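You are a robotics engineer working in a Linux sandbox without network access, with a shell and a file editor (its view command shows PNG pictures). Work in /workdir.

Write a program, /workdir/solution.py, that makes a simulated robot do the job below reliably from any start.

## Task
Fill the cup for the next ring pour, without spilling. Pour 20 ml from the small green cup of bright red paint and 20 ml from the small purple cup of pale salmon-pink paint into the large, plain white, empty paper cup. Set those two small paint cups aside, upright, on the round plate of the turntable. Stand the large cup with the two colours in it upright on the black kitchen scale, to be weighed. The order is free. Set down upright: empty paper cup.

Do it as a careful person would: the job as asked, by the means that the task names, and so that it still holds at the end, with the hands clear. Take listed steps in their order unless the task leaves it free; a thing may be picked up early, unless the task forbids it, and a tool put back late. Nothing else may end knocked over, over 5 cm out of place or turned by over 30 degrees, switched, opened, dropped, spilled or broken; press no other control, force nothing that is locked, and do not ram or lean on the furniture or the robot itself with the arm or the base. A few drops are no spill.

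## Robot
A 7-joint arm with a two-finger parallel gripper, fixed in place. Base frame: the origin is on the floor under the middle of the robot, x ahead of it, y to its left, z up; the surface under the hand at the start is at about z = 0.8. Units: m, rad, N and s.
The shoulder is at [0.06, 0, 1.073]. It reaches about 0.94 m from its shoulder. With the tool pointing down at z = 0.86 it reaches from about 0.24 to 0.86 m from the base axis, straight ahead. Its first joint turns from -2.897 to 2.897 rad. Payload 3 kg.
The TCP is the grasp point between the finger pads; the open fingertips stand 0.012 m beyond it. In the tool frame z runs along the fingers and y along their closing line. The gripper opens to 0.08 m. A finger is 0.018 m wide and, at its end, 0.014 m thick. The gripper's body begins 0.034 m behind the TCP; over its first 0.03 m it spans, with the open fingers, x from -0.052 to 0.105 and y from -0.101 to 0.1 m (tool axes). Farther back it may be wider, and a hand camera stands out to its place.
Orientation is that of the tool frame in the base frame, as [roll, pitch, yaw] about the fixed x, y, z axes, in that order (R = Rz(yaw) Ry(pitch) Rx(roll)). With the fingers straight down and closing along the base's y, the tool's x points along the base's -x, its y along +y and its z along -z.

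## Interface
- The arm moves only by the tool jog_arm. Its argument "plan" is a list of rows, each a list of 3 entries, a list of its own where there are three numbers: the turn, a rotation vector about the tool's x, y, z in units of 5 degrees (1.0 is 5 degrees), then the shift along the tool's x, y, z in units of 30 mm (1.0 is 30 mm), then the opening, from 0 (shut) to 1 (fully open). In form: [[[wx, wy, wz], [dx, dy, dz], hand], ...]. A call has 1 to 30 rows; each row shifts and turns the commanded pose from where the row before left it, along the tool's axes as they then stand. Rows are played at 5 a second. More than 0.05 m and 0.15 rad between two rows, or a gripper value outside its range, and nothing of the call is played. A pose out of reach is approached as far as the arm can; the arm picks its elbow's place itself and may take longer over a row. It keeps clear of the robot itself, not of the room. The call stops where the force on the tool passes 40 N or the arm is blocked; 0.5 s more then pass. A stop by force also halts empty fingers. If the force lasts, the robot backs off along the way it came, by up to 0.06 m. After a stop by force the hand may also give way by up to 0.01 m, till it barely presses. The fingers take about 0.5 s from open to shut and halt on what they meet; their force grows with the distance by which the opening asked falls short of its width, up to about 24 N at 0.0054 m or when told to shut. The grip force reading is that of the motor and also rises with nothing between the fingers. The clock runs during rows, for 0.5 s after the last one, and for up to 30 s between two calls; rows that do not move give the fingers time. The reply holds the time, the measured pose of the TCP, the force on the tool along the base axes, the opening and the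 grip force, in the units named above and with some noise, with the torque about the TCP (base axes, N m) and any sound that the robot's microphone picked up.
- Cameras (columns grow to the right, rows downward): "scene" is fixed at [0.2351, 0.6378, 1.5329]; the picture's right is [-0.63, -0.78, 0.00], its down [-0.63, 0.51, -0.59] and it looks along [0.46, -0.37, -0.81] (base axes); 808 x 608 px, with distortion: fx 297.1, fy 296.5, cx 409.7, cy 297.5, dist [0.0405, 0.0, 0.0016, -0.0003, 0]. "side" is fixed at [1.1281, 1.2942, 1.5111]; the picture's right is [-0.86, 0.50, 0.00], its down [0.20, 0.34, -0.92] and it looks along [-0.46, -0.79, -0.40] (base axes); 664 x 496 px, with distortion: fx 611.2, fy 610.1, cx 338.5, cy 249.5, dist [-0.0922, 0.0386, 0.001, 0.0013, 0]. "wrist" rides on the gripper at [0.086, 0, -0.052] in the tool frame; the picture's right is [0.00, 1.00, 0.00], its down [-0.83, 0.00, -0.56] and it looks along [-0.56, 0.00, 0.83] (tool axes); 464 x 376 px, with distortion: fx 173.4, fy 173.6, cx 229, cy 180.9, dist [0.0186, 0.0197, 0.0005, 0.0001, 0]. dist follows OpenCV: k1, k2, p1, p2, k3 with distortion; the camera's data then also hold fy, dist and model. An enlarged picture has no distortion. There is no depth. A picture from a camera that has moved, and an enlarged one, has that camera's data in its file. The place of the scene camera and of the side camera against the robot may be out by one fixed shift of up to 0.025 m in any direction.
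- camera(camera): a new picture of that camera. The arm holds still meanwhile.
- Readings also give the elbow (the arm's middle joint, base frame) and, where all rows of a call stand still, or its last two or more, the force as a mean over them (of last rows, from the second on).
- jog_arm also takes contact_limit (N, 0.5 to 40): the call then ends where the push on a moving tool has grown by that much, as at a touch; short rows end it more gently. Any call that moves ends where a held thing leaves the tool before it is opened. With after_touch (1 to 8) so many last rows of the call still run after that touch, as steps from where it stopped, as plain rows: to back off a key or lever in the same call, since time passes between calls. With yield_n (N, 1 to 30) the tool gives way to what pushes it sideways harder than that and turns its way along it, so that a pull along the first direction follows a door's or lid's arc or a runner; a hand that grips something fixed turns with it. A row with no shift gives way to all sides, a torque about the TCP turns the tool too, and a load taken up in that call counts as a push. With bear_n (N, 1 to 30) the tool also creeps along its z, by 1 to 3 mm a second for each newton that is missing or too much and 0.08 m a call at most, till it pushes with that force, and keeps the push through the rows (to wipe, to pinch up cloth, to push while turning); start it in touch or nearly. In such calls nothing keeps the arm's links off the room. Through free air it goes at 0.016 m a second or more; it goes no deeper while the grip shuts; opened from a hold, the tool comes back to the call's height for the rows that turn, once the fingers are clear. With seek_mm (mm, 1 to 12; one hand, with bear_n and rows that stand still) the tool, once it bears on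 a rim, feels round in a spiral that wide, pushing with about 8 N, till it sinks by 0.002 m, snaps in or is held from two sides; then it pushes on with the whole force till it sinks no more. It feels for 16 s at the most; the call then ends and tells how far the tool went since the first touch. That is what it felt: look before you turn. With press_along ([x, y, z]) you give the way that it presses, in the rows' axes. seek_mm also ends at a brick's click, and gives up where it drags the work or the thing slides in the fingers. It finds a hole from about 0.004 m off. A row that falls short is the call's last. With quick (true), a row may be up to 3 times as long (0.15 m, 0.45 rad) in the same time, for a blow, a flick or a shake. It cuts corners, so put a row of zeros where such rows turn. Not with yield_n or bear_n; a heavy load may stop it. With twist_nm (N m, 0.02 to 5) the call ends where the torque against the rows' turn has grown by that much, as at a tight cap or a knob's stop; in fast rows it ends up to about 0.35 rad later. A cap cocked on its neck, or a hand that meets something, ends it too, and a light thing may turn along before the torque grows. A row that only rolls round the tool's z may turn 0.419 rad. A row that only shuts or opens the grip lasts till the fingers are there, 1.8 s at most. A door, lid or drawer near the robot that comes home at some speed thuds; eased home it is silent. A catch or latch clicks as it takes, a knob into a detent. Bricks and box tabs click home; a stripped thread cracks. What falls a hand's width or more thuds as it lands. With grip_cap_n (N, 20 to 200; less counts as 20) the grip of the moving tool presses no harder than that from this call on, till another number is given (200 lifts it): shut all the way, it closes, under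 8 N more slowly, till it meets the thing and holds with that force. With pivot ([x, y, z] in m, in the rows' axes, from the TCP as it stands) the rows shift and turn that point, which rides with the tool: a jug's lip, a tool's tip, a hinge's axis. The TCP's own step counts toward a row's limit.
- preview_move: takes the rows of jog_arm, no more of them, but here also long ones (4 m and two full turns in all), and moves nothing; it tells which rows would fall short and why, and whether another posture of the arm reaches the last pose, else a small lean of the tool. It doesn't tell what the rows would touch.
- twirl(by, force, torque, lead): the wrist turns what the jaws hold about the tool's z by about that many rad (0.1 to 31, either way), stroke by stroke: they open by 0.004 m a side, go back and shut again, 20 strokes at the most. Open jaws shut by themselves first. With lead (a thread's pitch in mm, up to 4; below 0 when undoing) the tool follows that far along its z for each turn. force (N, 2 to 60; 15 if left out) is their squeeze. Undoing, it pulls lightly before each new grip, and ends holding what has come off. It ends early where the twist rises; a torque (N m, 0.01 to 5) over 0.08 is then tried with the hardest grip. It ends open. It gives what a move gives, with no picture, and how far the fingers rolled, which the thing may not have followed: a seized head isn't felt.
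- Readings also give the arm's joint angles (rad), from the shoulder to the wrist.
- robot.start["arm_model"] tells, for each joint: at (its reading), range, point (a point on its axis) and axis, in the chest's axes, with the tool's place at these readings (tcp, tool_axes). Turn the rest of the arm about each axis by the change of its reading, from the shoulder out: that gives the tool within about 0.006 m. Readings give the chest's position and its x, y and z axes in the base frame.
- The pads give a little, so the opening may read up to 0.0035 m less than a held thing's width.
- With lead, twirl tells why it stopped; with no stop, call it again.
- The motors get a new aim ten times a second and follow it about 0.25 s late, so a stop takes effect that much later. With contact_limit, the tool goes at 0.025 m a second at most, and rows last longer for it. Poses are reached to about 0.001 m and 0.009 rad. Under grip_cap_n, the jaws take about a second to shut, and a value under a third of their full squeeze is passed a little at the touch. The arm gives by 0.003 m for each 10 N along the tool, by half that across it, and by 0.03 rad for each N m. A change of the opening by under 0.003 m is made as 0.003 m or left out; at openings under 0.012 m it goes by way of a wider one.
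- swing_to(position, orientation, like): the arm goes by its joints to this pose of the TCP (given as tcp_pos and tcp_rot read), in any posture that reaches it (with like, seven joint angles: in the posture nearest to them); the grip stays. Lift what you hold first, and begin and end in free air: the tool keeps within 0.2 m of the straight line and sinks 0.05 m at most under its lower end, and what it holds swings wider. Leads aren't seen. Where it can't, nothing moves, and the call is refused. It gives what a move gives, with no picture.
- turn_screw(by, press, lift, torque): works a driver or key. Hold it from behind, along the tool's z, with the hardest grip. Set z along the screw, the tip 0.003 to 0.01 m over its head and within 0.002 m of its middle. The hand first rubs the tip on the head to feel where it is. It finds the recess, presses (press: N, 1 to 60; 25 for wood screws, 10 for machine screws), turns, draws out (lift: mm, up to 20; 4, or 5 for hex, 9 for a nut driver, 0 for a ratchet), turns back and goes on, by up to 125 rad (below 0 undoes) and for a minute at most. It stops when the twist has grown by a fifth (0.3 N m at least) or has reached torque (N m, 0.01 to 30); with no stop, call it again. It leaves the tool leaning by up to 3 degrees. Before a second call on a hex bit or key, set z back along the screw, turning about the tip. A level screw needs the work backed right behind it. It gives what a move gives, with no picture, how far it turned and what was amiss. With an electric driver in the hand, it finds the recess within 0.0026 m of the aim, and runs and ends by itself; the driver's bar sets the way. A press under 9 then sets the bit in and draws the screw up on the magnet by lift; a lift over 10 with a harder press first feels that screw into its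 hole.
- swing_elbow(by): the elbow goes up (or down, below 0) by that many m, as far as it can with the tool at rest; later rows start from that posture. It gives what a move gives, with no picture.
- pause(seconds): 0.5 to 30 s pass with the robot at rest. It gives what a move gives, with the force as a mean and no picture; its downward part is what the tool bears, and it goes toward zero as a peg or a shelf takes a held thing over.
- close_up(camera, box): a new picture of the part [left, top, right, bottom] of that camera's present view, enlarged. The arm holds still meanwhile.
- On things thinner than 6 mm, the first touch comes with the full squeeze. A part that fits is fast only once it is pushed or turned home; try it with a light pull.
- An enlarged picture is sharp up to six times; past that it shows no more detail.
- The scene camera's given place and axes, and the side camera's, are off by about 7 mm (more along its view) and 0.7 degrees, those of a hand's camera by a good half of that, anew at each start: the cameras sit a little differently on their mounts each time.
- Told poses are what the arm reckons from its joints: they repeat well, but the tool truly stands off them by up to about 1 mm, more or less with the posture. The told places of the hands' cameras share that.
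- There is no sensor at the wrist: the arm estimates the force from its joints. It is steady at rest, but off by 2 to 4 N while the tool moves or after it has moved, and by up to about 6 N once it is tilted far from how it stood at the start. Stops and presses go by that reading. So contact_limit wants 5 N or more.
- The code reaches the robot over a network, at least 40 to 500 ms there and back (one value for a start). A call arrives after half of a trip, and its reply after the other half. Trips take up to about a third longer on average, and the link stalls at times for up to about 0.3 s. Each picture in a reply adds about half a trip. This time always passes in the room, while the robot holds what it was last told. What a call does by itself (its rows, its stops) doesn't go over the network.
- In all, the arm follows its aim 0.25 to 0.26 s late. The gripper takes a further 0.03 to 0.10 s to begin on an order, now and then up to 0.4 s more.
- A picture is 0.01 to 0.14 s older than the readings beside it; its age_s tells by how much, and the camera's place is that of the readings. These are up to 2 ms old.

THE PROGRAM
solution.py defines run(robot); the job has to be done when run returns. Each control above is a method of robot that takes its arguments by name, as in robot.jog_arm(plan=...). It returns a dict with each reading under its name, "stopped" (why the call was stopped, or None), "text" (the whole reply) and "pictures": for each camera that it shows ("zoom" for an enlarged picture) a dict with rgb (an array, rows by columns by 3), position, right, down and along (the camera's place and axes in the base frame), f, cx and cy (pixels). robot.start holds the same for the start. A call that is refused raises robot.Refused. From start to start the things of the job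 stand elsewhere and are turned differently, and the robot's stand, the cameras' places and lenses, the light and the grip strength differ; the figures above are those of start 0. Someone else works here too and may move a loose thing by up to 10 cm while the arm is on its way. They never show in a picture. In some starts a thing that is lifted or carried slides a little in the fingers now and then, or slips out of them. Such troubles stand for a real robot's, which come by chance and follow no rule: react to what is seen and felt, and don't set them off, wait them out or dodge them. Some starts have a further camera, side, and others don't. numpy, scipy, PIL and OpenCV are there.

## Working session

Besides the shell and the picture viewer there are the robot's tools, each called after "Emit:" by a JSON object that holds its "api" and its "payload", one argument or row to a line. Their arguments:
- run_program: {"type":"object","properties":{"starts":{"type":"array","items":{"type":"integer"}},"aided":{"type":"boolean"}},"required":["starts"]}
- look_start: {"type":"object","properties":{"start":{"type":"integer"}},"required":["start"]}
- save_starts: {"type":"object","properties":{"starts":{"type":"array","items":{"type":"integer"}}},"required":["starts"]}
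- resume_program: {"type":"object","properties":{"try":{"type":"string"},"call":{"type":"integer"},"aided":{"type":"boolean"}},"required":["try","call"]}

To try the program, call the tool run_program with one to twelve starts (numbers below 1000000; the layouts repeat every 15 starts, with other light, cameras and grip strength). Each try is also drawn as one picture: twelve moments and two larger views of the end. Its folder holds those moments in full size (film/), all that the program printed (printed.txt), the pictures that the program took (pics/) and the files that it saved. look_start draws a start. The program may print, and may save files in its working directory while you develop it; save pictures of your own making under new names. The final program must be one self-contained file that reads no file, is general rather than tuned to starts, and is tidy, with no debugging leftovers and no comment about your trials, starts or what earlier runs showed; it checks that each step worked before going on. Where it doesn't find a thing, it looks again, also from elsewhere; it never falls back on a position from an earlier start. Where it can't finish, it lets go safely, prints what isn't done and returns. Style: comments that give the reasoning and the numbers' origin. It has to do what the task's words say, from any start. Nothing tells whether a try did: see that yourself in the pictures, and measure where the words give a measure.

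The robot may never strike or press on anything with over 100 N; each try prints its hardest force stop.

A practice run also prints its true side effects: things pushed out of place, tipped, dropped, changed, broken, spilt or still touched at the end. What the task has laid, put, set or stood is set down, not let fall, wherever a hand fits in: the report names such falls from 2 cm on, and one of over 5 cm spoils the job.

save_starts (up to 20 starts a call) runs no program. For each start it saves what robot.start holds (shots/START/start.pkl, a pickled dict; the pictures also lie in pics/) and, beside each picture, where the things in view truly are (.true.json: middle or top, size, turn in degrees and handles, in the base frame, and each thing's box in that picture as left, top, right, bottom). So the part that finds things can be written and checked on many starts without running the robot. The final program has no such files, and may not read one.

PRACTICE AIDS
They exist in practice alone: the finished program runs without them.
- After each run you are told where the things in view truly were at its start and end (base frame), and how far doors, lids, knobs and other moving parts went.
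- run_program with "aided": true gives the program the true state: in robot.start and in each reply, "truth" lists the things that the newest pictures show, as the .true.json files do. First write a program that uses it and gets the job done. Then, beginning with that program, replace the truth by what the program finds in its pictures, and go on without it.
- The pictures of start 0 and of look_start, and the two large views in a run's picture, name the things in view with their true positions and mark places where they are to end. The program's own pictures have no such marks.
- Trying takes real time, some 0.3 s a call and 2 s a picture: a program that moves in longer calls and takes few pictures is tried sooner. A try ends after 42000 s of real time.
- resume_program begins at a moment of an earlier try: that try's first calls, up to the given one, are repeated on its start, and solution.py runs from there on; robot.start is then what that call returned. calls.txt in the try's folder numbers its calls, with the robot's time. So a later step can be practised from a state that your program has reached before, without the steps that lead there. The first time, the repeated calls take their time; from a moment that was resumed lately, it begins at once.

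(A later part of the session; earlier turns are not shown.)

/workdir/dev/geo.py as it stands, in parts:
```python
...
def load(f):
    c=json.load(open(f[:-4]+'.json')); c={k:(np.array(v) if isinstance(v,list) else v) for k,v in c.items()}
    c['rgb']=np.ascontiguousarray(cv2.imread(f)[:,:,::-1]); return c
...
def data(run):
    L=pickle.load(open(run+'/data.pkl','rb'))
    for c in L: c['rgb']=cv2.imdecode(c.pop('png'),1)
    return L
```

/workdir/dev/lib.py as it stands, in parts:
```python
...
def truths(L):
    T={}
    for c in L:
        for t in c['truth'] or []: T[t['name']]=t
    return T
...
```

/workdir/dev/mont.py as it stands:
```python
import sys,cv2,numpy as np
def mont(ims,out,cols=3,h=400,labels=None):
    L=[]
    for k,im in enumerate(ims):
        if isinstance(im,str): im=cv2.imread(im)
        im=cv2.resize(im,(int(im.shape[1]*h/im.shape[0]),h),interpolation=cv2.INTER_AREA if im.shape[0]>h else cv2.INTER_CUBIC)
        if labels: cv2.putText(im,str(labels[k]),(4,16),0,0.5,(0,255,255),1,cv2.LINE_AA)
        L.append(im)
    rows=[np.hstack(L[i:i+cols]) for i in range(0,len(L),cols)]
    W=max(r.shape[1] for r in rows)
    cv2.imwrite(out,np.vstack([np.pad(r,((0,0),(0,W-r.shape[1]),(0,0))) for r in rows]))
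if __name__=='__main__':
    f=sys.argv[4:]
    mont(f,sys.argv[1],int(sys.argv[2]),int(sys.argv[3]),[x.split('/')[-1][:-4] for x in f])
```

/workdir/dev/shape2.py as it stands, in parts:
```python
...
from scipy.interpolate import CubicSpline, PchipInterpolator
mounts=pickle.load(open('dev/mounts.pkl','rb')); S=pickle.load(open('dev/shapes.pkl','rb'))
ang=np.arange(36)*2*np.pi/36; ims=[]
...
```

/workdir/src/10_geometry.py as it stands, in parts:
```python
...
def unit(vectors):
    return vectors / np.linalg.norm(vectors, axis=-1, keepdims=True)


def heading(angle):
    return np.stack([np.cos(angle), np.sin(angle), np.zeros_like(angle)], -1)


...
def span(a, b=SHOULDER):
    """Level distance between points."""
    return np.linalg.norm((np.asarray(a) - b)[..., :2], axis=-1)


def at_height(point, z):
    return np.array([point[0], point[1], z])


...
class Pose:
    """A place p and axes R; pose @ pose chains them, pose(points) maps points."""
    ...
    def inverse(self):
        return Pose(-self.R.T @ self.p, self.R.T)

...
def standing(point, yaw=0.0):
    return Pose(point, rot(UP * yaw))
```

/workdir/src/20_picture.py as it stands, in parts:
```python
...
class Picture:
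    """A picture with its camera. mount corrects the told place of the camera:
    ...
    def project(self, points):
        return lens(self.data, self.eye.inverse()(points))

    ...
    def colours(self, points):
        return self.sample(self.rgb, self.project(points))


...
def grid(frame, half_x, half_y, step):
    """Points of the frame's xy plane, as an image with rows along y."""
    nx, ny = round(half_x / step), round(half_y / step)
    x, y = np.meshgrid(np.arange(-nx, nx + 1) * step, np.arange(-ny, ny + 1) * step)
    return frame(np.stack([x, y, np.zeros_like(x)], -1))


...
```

```bash
cd /workdir && cat dev/lib.py dev/collect.py dev/base.py; ls runs
```

```text
import sys,glob,pickle,json,time
sys.path.insert(0,'/workdir/dev')
for f in sorted(glob.glob('/workdir/src/*.py')): exec(compile(open(f).read(),f,'exec'))
from geo import data, load
from mont import mont
np.set_printoptions(precision=4, suppress=True, linewidth=170)
def truths(L):
    T={}
    for c in L:
        for t in c['truth'] or []: T[t['name']]=t
    return T
def draw(pic,pts,im=None,col=(0,255,0)):
    im=np.ascontiguousarray(pic.rgb[...,::-1].astype('u1')) if im is None else im
    for u in pic.project(pts).reshape(-1,2):
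        if np.all(np.abs(u)<5000): cv2.circle(im,(int(u[0]*16),int(u[1]*16)),12,col,-1,cv2.LINE_AA,4)
    return im
import numpy as np, cv2, pickle, json
from scipy.spatial.transform import Rotation
def rot(v): return Rotation.from_rotvec(v).as_matrix()
def rotvec(R): return Rotation.from_matrix(R).as_rotvec()
DOWN=np.diag([-1.,1,-1]); UP=np.array([0,0,1.]); SH=np.array([0.06,0,1.073])
def wrap(a,low=-np.pi): return (a-low)%(2*np.pi)+low
def heading(a): return np.array([np.cos(a),np.sin(a),0.])
def az(p): return np.arctan2(p[1]-SH[1],p[0]-SH[0])
def tool(yaw,pitch=0.): return rot(UP*yaw)@rot([0,pitch,0])@DOWN
def split(p,R):
    x,y,z,w=Rotation.from_matrix(R@DOWN).as_quat(); yaw=2*np.arctan2(z,w)
    return np.r_[az(p),np.hypot(*(p-SH)[:2]),p[2],wrap(yaw-az(p),-2.35),rotvec(rot(-UP*yaw)@R@DOWN)[:2]]
def join(s):
    return np.r_[SH[:2],s[2]]+s[1]*heading(s[0]),rot(UP*(s[0]+s[3]))@rot([s[4],s[5],0])@DOWN
class Arm:
    def __init__(s,r): s.r=r; s.take(r.start); s.hand=1.; s.log=[]
    def take(s,o): s.o=o; s.p=np.array(o['tcp_pos']); s.R=Rotation.from_euler('xyz',o['tcp_rot']).as_matrix(); return o
    def move(s,p,R):
        a,b=split(s.p,s.R),split(np.array(p),R); d=b-a
        n=int(np.ceil(max(np.linalg.norm([d[0]*max(a[1],b[1]),d[1],d[2]])/0.04,np.hypot(d[0]+d[3],np.linalg.norm(d[4:]))/0.12,1)))
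        poses=[join(a+d*t) for t in np.arange(1,n+1)/n]
        for k in range(0,n,30):
            p,R=s.p,s.R; rows=[]
            for q,Q in poses[k:k+30]:
                rows.append([(rotvec(R.T@Q)/np.radians(5)).tolist(),(R.T@(q-p)/0.03).tolist(),s.hand]); p,R=q,Q
            o=s.take(s.r.jog_arm(plan=rows))
            if o['stopped']: print('STOP',o['stopped'])
        e=np.linalg.norm(s.p-p)
        if e>0.004: print('short',e,p,o['joint angles'])
    def pic(s,tag,box=None):
        o=s.r.camera(camera='wrist') if box is None else s.r.close_up(camera='wrist',box=[int(round(x)) for x in box])
        c=dict(o['pictures']['wrist' if box is None else 'zoom']); c['tag']=tag; c['p']=s.p; c['R']=s.R; c['truth']=o.get('truth'); c['q']=s.o['joint angles']
        c['png']=cv2.imencode('.png',c.pop('rgb'))[1]; s.log.append(c)
    def zoom(s,tag,P,rad):
        d=s.R.T@(P-s.p)-CAM; z=d@AL; u=229+173.4*d[1]/z; v=181+173.4*(d@DN)/z; h=173.4*rad/z
        s.pic(tag,[max(0,u-h),max(0,v-h),min(464,u+h),min(376,v+h)])
CAM=np.array([0.086,0,-0.052]); AL=np.array([-0.5626,0,0.8267]); DN=np.array([-0.8267,0,-0.5626])
def view(c,dist):
    r=np.hypot(*(c-SH)[:2]); back=max(0.45*dist,r-0.6); eye=c-heading(az(c))*back+UP*dist
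    R=tool(az(c),0.6-np.arctan2(back,dist)-0.12)
    return eye-R@CAM,R
def run(robot):
    a=Arm(robot); T={t['name']:t for t in robot.start['truth']}
    angles=[-0.87,-0.29,0.29,0.87]
    if az(a.p)>0: angles=angles[::-1]
    for an in angles:
        a.move(np.r_[SH[:2],1.15]+0.40*heading(an),tool(an,0.15))
        a.pic('wide')
        for box in ([116,0,348,188],[116,130,348,318]): a.pic('tile',box)
    big=np.array(T['empty pouring cup']['centre']); big[2]=0.884
    for spin,pitch,dist,du,dv in [(0,0,0.32,0,0),(0,0.5,0.2,0,-0.3),(1.4,-0.2,0.17,0.35,0),(-1.4,-0.2,0.17,-0.35,0),(0,0,0.16,0,0)]:
        R=tool(az(big)+spin,pitch)
        a.move(big-R@(CAM+dist*(AL+du*np.array([0,1,0])+dv*DN)),R); a.zoom('cal',big,0.07)
    a.move(np.r_[a.p[:2],1.06],a.R)
    for n,key,z,dist,rad in [('turntable plate','top',0.87,0.32,0.2),('kitchen scale pan','top',0.818,0.32,0.18),('salmon paint cup','centre',0.854,0.3,0.06),('red paint cup','centre',0.854,0.3,0.06)]:
        c=np.array(T[n][key]); c[2]=z
        p,R=view(c,dist); a.move(p,R); a.zoom(n,c,rad)
        if 'cup' in n:
            a.zoom('stereo '+n,c,0.2)
            for dx,dy in [(0,0.04),(0,-0.04),(0.04,0),(-0.04,0)]:
                a.move(p+R@np.array([dx,dy,0]),R); a.zoom('stereo '+n,c,0.2)
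            a.zoom(n,c,0.06)
    pickle.dump(a.log,open('data.pkl','wb'))
import numpy as np, cv2, time, pickle
from scipy.spatial.transform import Rotation as Rot
np.set_printoptions(precision=4, suppress=True, linewidth=160)
def rot(v): return Rot.from_rotvec(v).as_matrix()
def logr(R): return Rot.from_matrix(R).as_rotvec()
DOWN=np.diag([-1.,1,-1])
def tool(az, lean=0., spin=0.):
    # lean: fingers point outward along az ; spin about the tool z
    return rot([0,0,az])@rot([0,-lean,0])@DOWN@rot([0,0,spin])
class Arm:
    def __init__(s, robot):
        s.r=robot; s.take(robot.start); s.hand=min(1.,robot.start['width']/0.08); s.cp,s.cR=s.p.copy(),s.R.copy()
    def take(s,o):
        s.o=o; s.p=np.array(o['tcp_pos']); s.R=Rot.from_euler('xyz',o['tcp_rot']).as_matrix(); return o
    def rows(s,poses,hand=None):
        p,R=s.p,s.R; out=[]
        for q,Q in poses:
            out.append([list(map(float,logr(R.T@Q)/np.radians(5))),list(map(float,R.T@(q-p)/0.03)),float(s.hand if hand is None else hand)])
            p,R=q,Q
        return out
    def line(s,p,R,v=0.04,w=0.12,hand=None,n=None,**kw):
        p=np.array(p,float)
        if hand is not None: s.hand=hand
        d=logr(s.R.T@R)
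        n=n or max(1,int(np.ceil(max(np.linalg.norm(p-s.p)/v,np.linalg.norm(d)/w))))
        poses=[(s.p+(p-s.p)*t,s.R@rot(d*t)) for t in np.arange(1,n+1)/n]
        return s.play(poses,**kw)
    def play(s,poses,**kw):
        for k in range(0,len(poses),30):
            o=s.take(s.r.jog_arm(plan=s.rows(poses[k:k+30]),**kw))
            if o['stopped']: print('STOPPED',o['stopped']); break
        print('t',o['time_s'],'err',s.p-poses[-1][0],logr(s.R.T@poses[-1][1]),'w',o['width'],o['finger_force'],'F',o['contact_force'],'q',o['joint angles'],list(o['pictures']))
        return o
    def grip(s,w,n=3,**kw):
        s.hand=w/0.08
        return s.play([(s.p,s.R)]*n,**kw)
def project(c,P):
    d=np.atleast_2d(P)-c['position']; z=d@c['along']; x=d@c['right']/z; y=d@c['down']/z
    if 'dist' in c:
        k1,k2,p1,p2,k3=c['dist']; r=x*x+y*y; g=1+r*(k1+r*(k2+r*k3))
        x,y=x*g+2*p1*x*y+p2*(r+2*x*x),y*g+p1*(r+2*y*y)+2*p2*x*y
    return np.c_[c['f']*x+c['cx'],c.get('fy',c['f'])*y+c['cy']]
def zoom(robot,name,c,P,rad):
    u=project(c,P)[0]; h=c['f']*rad/((np.array(P)-c['position'])@c['along'])
    H,W=c['rgb'].shape[:2]
    box=[int(max(0,u[0]-h)),int(max(0,u[1]-h)),int(min(W,u[0]+h)),int(min(H,u[1]+h))]
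    o=robot.close_up(camera=name,box=box); return o['pictures']['zoom']
def truth(o): return {t['name']:t for t in o.get('truth',[])}
def seer(robot,cams):
    def see(cam,P,rad,names=()):
        if cam=='wrist' or cam not in cams: cams[cam]=robot.camera(camera=cam)['pictures'][cam]
        c=cams[cam]
        u=project(c,P)[0]; h=c['f']*rad/((np.array(P)-c['position'])@c['along'])
        H,W=c['rgb'].shape[:2]
        o=robot.close_up(camera=cam,box=[int(max(0,u[0]-h)),int(max(0,u[1]-h)),int(min(W,u[0]+h)),int(min(H,u[1]+h))])
        for n in names:
            t=truth(o).get(n); print('   ',n,t)
        return o
    return see
002_start0
003_start0
004_start0
005_start0
006_start0
007_start0
009_start0
009_start1
009_start10
009_start11
009_start2
009_start3
009_start4
009_start5
009_start6
009_start7
009_start8
009_start9
```

View /workdir/start0/pics/000_scene.png

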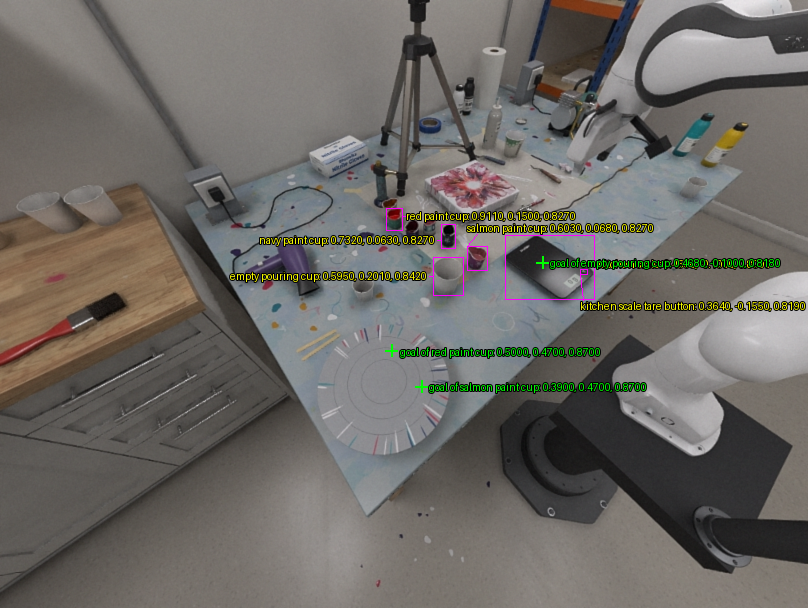

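```bash
cd /workdir && cat dev/geo.py dev/mont.py && cat > /tmp/a.py <<'E'
exec(open('/workdir/dev/lib.py').read())
L=data('009_start0')
for k,c in enumerate(L): print(k,c['tag'],c['rgb'].shape, round(c['f']))
T=truths(L)
for n,t in T.items(): print(n,{k:v for k,v in t.items() if k not in('name','box')})
mont([c['rgb'][...,::-1] for c in L[:12]],'v/a.png',3,376)
E
python3 /tmp/a.py
```

```text
import numpy as np, cv2, json, glob
from scipy.optimize import least_squares
np.set_printoptions(precision=4, suppress=True, linewidth=160)
def load(f):
    c=json.load(open(f[:-4]+'.json')); c={k:(np.array(v) if isinstance(v,list) else v) for k,v in c.items()}
    c['rgb']=np.ascontiguousarray(cv2.imread(f)[:,:,::-1]); return c
def project(c,P):
    d=np.asarray(P)-c['position']; z=d@c['along']; x=d@c['right']/z; y=d@c['down']/z
    if 'dist' in c:
        k1,k2,p1,p2,k3=c['dist']; r=x*x+y*y; g=1+r*(k1+r*(k2+r*k3))
        x,y=x*g+2*p1*x*y+p2*(r+2*x*x),y*g+p1*(r+2*y*y)+2*p2*x*y
    return np.stack([c['f']*x+c['cx'],c.get('fy',c['f'])*y+c['cy']],-1)
def back(c,uv,z):
    d=c['along']+np.outer((uv[:,0]-c['cx'])/c['f'],c['right'])+np.outer((uv[:,1]-c['cy'])/c['f'],c['down'])
    return c['position']+d*((z-c['position'][2])/d[:,2])[:,None]
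def sample(img,uv):
    return cv2.remap(img,uv[...,0].astype('f4'),uv[...,1].astype('f4'),cv2.INTER_LINEAR,borderValue=(np.nan,)*3)
def polar(c,img,cen,z,rs,n=180):
    a=np.arange(n)*2*np.pi/n
    P=np.stack([cen[0]+np.outer(np.cos(a),rs),cen[1]+np.outer(np.sin(a),rs),np.full((n,len(rs)),z)],-1)
    uv=project(c,P); return sample(img,uv),uv
def fit(cs,pts,x0):
    def f(x): return np.concatenate([np.linalg.norm(back(c,u,x[2])[:,:2]-x[:2],axis=1)-x[3] for c,u in zip(cs,pts)])
    r=least_squares(f,x0,loss='cauchy',f_scale=0.0003); return r.x,np.median(np.abs(r.fun))
def circle(cs,x,feat,w=0.004):
    x=np.array(x)
    for it in range(4):
        pts=[]
        for c in cs:
            rs=x[3]+np.linspace(-w,w,81); im=cv2.GaussianBlur(c['rgb'].astype('f4'),(0,0),1)
            S,uv=polar(c,im,x,x[2],rs); s=feat(S); ok=np.isfinite(s).all(1); k=np.nanargmax(np.nan_to_num(s,nan=-1e9),1)
            pts.append(uv[np.arange(len(k)),k][ok])
        x,e=fit(cs,pts,x); w=max(0.0015,w*0.7)
    return x,e
import pickle
def data(run):
    L=pickle.load(open(run+'/data.pkl','rb'))
    for c in L: c['rgb']=cv2.imdecode(c.pop('png'),1)
    return L
import sys,cv2,numpy as np
def mont(ims,out,cols=3,h=400,labels=None):
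    L=[]
    for k,im in enumerate(ims):
        if isinstance(im,str): im=cv2.imread(im)
        im=cv2.resize(im,(int(im.shape[1]*h/im.shape[0]),h),interpolation=cv2.INTER_AREA if im.shape[0]>h else cv2.INTER_CUBIC)
        if labels: cv2.putText(im,str(labels[k]),(4,16),0,0.5,(0,255,255),1,cv2.LINE_AA)
        L.append(im)
    rows=[np.hstack(L[i:i+cols]) for i in range(0,len(L),cols)]
    W=max(r.shape[1] for r in rows)
    cv2.imwrite(out,np.vstack([np.pad(r,((0,0),(0,W-r.shape[1]),(0,0))) for r in rows]))
if __name__=='__main__':
    f=sys.argv[4:]
    mont(f,sys.argv[1],int(sys.argv[2]),int(sys.argv[3]),[x.split('/')[-1][:-4] for x in f])Traceback (most recent call last):
  File "/tmp/a.py", line 2, in <module>
    L=data('009_start0')
  File "/workdir/dev/geo.py", line 37, in data
    L=pickle.load(open(run+'/data.pkl','rb'))
                  ~~~~^^^^^^^^^^^^^^^^^^^^^^
FileNotFoundError: [Errno 2] No such file or directory: '009_start0/data.pkl'
```

```bash
cd /workdir && sed -i "s#data('009#data('runs/009#" /tmp/a.py && python3 /tmp/a.py
```

```text
0 wide (376, 464, 3) 173
1 tile (380, 464, 3) 351
2 tile (380, 464, 3) 352
3 wide (376, 464, 3) 173
4 tile (380, 464, 3) 351
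5 tile (380, 464, 3) 352
6 wide (376, 464, 3) 173
7 tile (380, 464, 3) 351
8 tile (380, 464, 3) 352
9 wide (376, 464, 3) 173
10 tile (380, 464, 3) 351
11 tile (380, 464, 3) 352
12 cal (380, 464, 3) 870
13 cal (380, 464, 3) 551
14 cal (380, 464, 3) 463
15 cal (380, 464, 3) 463
16 cal (380, 464, 3) 439
17 turntable plate (380, 464, 3) 335
18 kitchen scale pan (380, 464, 3) 370
19 salmon paint cup (380, 464, 3) 1032
20 stereo salmon paint cup (380, 464, 3) 315
21 stereo salmon paint cup (380, 464, 3) 315
22 stereo salmon paint cup (380, 464, 3) 315
23 stereo salmon paint cup (380, 464, 3) 334
24 stereo salmon paint cup (380, 464, 3) 295
25 salmon paint cup (380, 464, 3) 961
26 red paint cup (380, 464, 3) 1246
27 stereo red paint cup (380, 464, 3) 380
28 stereo red paint cup (380, 464, 3) 380
29 stereo red paint cup (380, 464, 3) 380
30 stereo red paint cup (380, 464, 3) 400
31 stereo red paint cup (380, 464, 3) 359
32 red paint cup (380, 464, 3) 1181
red paint cup {'centre': [0.911, 0.15, 0.827], 'size': [0.059, 0.054, 0.054], 'yaw': -90.0, 'tilt': 0, 'foot_top_z': [0.8, 0.854]}
empty pouring cup {'centre': [0.595, 0.201, 0.842], 'size': [0.083, 0.081, 0.084], 'yaw': 87.0, 'tilt': 0, 'foot_top_z': [0.8, 0.884]}
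turntable plate {'top': [0.45, 0.53, 0.87], 'size': [0.27, 0.27], 'yaw': -90.0}
salmon paint cup {'centre': [0.603, 0.068, 0.827], 'size': [0.05, 0.058, 0.054], 'yaw': -59.0, 'tilt': 0, 'foot_top_z': [0.8, 0.854]}
kitchen scale pan {'top': [0.468, -0.1, 0.818], 'size': [0.146, 0.14], 'yaw': -90.0}
kitchen scale tare button {'centre': [0.364, -0.155, 0.819], 'handles': [[0.364, -0.155, 0.821]], 'moves': 'slides', 'axis': [0.0, 0.0, -1.0], 'now': -0.0, 'shut_open': [0.0, 0.002]}
kitchen scale {'centre': [0.45, -0.1, 0.809], 'size': [0.17, 0.22, 0.018], 'yaw': -90.0, 'tilt': 0, 'foot_top_z': [0.8, 0.818]}
airbrush {'centre': [0.66, -0.291, 0.806], 'size': [0.161, 0.048, 0.013], 'yaw': 82.0, 'tilt': 1, 'foot_top_z': [0.799, 0.813]}
navy paint cup {'centre': [0.732, 0.063, 0.827], 'size': [0.053, 0.051, 0.054], 'yaw': -90.0, 'tilt': 0, 'foot_top_z': [0.8, 0.854]}
turntable {'centre': [0.45, 0.53, 0.866], 'handles': [[0.312, 0.53, 0.866]], 'moves': 'turns', 'axis': [0.0, 0.0, 1.0], 'pivot': [0.45, 0.53, 0.86], 'now': -0.0, 'shut_open': [0.0, 360.0]}
turntable base {'centre': [0.45, 0.53, 0.826], 'size': [0.214, 0.214, 0.052], 'yaw': -90.0, 'tilt': 0, 'foot_top_z': [0.8, 0.852]}
magenta paint cup {'centre': [0.824, 0.144, 0.827], 'size': [0.056, 0.051, 0.054], 'yaw': -90.0, 'tilt': 0, 'foot_top_z': [0.8, 0.854]}
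rose paint cup {'centre': [0.811, 0.076, 0.827], 'size': [0.054, 0.048, 0.054], 'yaw': -90.0, 'tilt': 0, 'foot_top_z': [0.8, 0.854]}
small empty cup {'centre': [0.72, 0.41, 0.827], 'size': [0.058, 0.057, 0.054], 'yaw': -90.0, 'tilt': 0, 'foot_top_z': [0.8, 0.854]}
gold paint cup {'centre': [0.967, 0.126, 0.827], 'size': [0.063, 0.046, 0.054], 'yaw': -90.0, 'tilt': 0, 'foot_top_z': [0.8, 0.854]}
torch gas knob {'centre': [1.053, 0.108, 0.956], 'handles': [[1.053, 0.108, 0.957]], 'moves': 'turns', 'axis': [0.0, 0.0, 1.0], 'pivot': [1.053, 0.108, 0.95], 'now': 0.0, 'shut_open': [0.0, 120.0]}
butane torch {'centre': [1.032, 0.1, 0.875], 'size': [0.106, 0.07, 0.151], 'yaw': -160.0, 'tilt': 0, 'foot_top_z': [0.8, 0.951]}
stir stick {'centre': [0.676, 0.593, 0.801], 'size': [0.114, 0.01, 0.002], 'yaw': -94.0, 'tilt': 0, 'foot_top_z': [0.8, 0.802]}
torch ignition button {'centre': [1.077, 0.117, 0.933], 'handles': [[1.083, 0.119, 0.933]], 'moves': 'slides', 'axis': [-0.94, -0.34, 0.0], 'now': -0.0, 'shut_open': [0.0, 0.005]}
hair dryer {'centre': [0.926, 0.57, 0.831], 'size': [0.195, 0.186, 0.078], 'yaw': 170.0, 'tilt': 8, 'foot_top_z': [0.778, 0.884]}
airbrush trigger {'centre': [0.693, -0.284, 0.807], 'handles': [[0.696, -0.285, 0.807]], 'moves': 'slides', 'axis': [-0.99, 0.14, -0.02], 'now': -0.0, 'shut_open': [0.0, 0.004]}
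second leg lock {'centre': [1.043, 0.013, 0.875], 'handles': [[1.033, 0.003, 0.874]], 'moves': 'turns', 'axis': [-0.23, 0.31, -0.92], 'pivot': [1.057, 0.025, 0.875], 'now': -0.0, 'shut_open': [0.0, 70.0]}
second tripod leg {'centre': [1.068, -0.009, 0.905], 'moves': 'slides', 'axis': [-0.23, 0.31, -0.92], 'now': -0.0, 'shut_open': [0.0, 0.18]}
wet painting {'centre': [0.868, -0.179, 0.826], 'size': [0.254, 0.254, 0.051], 'yaw': -96.0, 'tilt': 0, 'foot_top_z': [0.8, 0.851]}
```

View /workdir/v/a.png

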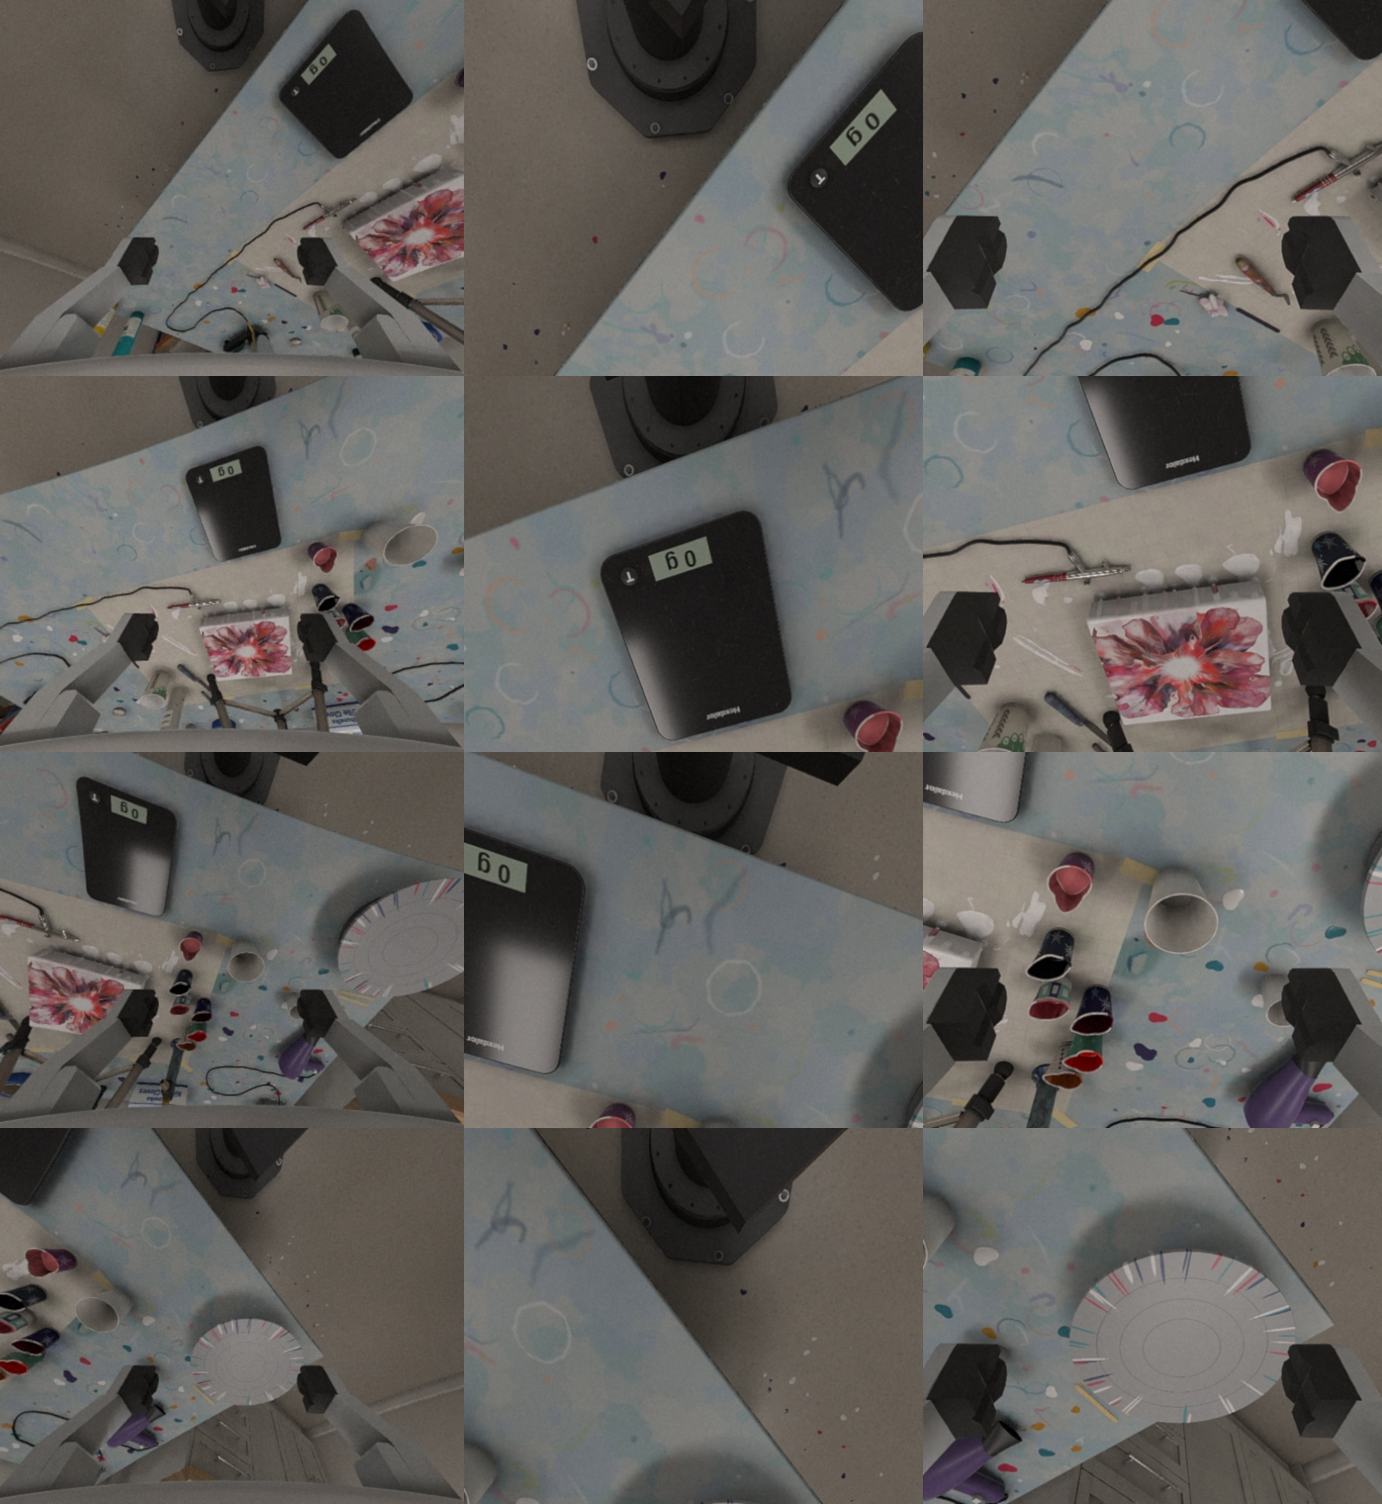

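```bash
cd /workdir && cat > /tmp/a.py <<'E'
exec(open('/workdir/dev/lib.py').read())
ims=[]
for s in range(12):
    L=data(f'runs/009_start{s}'); T=truths(L)
    for n,z,h in [('empty pouring cup',0.8845,0.07),('red paint cup',0.855,0.05),('salmon paint cup',0.855,0.05)]:
        c=at_height(T[n]['centre'],z)
        best=[]
        for d in L[:12]:
            if d['tag']!='tile': continue
            p=Picture(d); u=p.project(c)
            if np.all(u>20) and np.all(u<p.size-20): best.append((abs(u[0]-232),p))
        best.sort(key=lambda x:x[0])
        im=np.nan_to_num(best[0][1].colours(grid(Pose(c),h,h,h/70))) if best else np.zeros((141,141,3))
        ims.append(np.clip(im[::-1,:,::-1]*1.4,0,255).astype('u1'))
mont(ims,'v/a.png',9,150)
E
python3 /tmp/a.py
```

```text
(no output)
```

View /workdir/v/a.png

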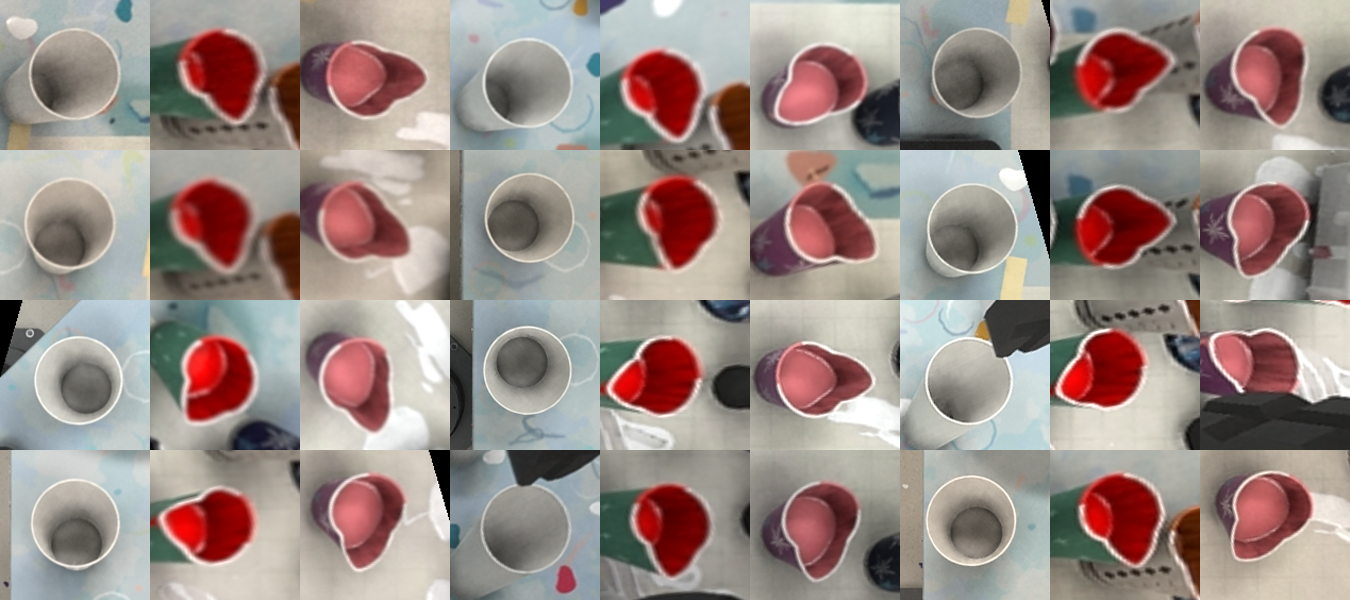

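```bash
cd /workdir && cat > /tmp/a.py <<'E'
exec(open('/workdir/dev/lib.py').read())
import collections
M=pickle.load(open('dev/mounts.pkl','rb')); print(type(M), M[0])
S=collections.defaultdict(list)
for s in range(12):
    L=data(f'runs/009_start{s}'); T=truths(L)
    for d in L:
        if d['tag'] not in('tile','stereo red paint cup','stereo salmon paint cup'): continue
        p=Picture(d,np.array(M[s][:6]))
        vis={t['name'] for t in d['truth']}
        for n in ['red','salmon','rose','magenta','gold','navy']:
            if n+' paint cup' not in vis: continue
            c=at_height(T[n+' paint cup']['centre'],0.855); u=p.project(c)
            if not(np.all(u>30) and np.all(u<p.size-30)): continue
            loc=Pose(d['p'],d['R']).inverse(); ray=unit(loc(c)-loc(p.eye.p)); hit=loc(p.eye.p)+ray*(0.0-loc(p.eye.p)[2])/ray[2]
            if hit[0]<0.03 and abs(hit[1])>0.025: continue
            col=np.nanmedian(p.colours(grid(Pose(c),0.012,0.012,0.002)).reshape(-1,3),0)
            a=np.arctan2(*(p.eye.p-c)[1::-1])+np.linspace(-0.6,0.6,9)
            W=np.array([at_height(c,z)+heading(a)*0.021 for z in np.linspace(0.808,0.83,5)])
            w=np.nanmedian(p.colours(W).reshape(-1,3),0)
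            ob=np.arctan2(span(p.eye.p,c),p.eye.p[2]-c[2])
            S[n].append([col[0],col[1]/col[0],col[2]/col[0],*(np.log((w[[0,2]]+3)/(w[1]+3)) if ob>0.4 else [np.nan]*2),w[1]])
for n,v in S.items():
    print(n,len(v)); print(np.nanpercentile(v,[1,10,50,90,99],axis=0).round(2))
E
python3 /tmp/a.py 2>&1 | grep -v Warn
```

```text
<class 'dict'> [ 0.0011 -0.0003  0.0034 -0.0055 -0.0022 -0.0014]
salmon 88
[[ 83.17   0.43   0.43   0.17  -0.02  34.85]
 [110.52   0.49   0.5    0.21   0.04  38.59]
 [128.94   0.51   0.53   0.28   0.12  55.54]
 [149.82   0.54   0.56   0.44   0.23  78.89]
 [187.4    0.73   0.75   0.54   0.33  96.23]]
red 98
[[ 68.84   0.     0.    -0.47  -0.23  16.92]
 [ 80.99   0.     0.01  -0.44  -0.21  42.06]
 [135.51   0.02   0.02  -0.32  -0.17  52.69]
 [160.26   0.13   0.12  -0.12  -0.13  69.71]
 [178.1    0.16   0.15   0.5    0.03  82.05]]
navy 85
[[ 0.81  0.45  1.02 -0.19  0.03 19.95]
 [ 0.9   0.62  1.3  -0.14  0.06 22.8 ]
 [ 1.16  0.79  2.02 -0.09  0.12 29.56]
 [ 6.64  0.94  2.59 -0.03  0.17 43.03]
 [23.87  0.98  2.85 -0.01  0.18 60.14]]
rose 120
[[ 51.72   0.21   0.29  -0.16  -0.11  45.45]
 [ 57.94   0.23   0.31  -0.08  -0.09  64.05]
 [ 76.14   0.28   0.38  -0.02  -0.06  77.79]
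 [125.69   0.38   0.45   0.03  -0.03  87.41]
 [142.37   0.4    0.47   0.06   0.06  99.91]]
magenta 108
[[13.11  0.05  0.15 -0.04  0.19 10.95]
 [15.55  0.05  0.16 -0.01  0.24 12.69]
 [20.75  0.07  0.2   0.04  0.49 17.9 ]
 [35.45  0.18  0.34  0.09  0.63 32.54]
 [47.75  0.45  0.51  0.13  0.66 51.1 ]]
gold 63
[[ 53.26   0.36   0.04   0.02  -0.17   1.77]
 [ 55.94   0.36   0.05   0.03  -0.12  27.54]
 [ 63.35   0.39   0.06   0.06  -0.07  76.98]
 [ 73.74   0.43   0.11   1.22  -0.05  89.15]
 [ 92.94   0.48   0.14   3.2   -0.   103.85]]
```

```bash
cd /workdir && cat > /tmp/a.py <<'E'
exec(open('/workdir/dev/lib.py').read())
M=pickle.load(open('dev/mounts.pkl','rb'))
A=[];B=[];ims=[]
for s in range(12):
    L=data(f'runs/009_start{s}'); T=truths(L)
    d=[d for d in L if d['tag']=='kitchen scale pan'][0]; p=Picture(d,np.array(M[s][:6]))
    t=T['kitchen scale']; F=standing(at_height(t['centre'],0.818),np.radians(t['yaw']+90))
    im=np.nan_to_num(p.colours(grid(F,0.13,0.11,0.0005))); A.append(im)
    d=[d for d in L if d['tag']=='turntable plate'][0]; p=Picture(d,np.array(M[s][:6]))
    t=T['turntable plate']; F=standing(t['top'],np.radians(t['yaw']+90))
    B.append(np.nan_to_num(p.colours(grid(F,0.17,0.17,0.001))))
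m=np.median(A,0)
g=m[...,1]
print('x edges',[(i-260)*0.5 for i in np.where(np.abs(np.diff(g[195:200].mean(0)))>12)[0]+0.5])
print('y edges at lcd',[(i-220)*0.5 for i in np.where(np.abs(np.diff(g[:,66:69].mean(1)))>12)[0]+0.5])
print('y edges',[(i-220)*0.5 for i in np.where(np.abs(np.diff(g[:,250:270].mean(1)))>10)[0]+0.5])
u=lambda im:np.clip(im[::-1,:,::-1]*1.3,0,255).astype('u1')
mont([u(m)]+[u(a) for a in A[1:12]]+[u(b) for b in B[:7]],'v/a.png',6,200)
E
python3 /tmp/a.py 2>&1 | grep -v Warn
```

```text
x edges [np.float64(-99.25), np.float64(-98.75), np.float64(-98.25), np.float64(-95.75), np.float64(-95.25), np.float64(-93.75), np.float64(-88.75), np.float64(-81.25), np.float64(-80.75), np.float64(-80.25), np.float64(-79.75), np.float64(-75.25), np.float64(-74.25), np.float64(-73.75), np.float64(85.25), np.float64(85.75), np.float64(86.25), np.float64(86.75), np.float64(92.75), np.float64(93.25), np.float64(93.75), np.float64(107.25), np.float64(107.75), np.float64(108.25)]
y edges at lcd [np.float64(-83.75), np.float64(-83.25), np.float64(-82.75), np.float64(-31.25), np.float64(-30.75), np.float64(-30.25), np.float64(-29.75), np.float64(29.25), np.float64(29.75), np.float64(30.25), np.float64(30.75)]
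y edges [np.float64(-84.25), np.float64(-83.75), np.float64(-83.25)]
```

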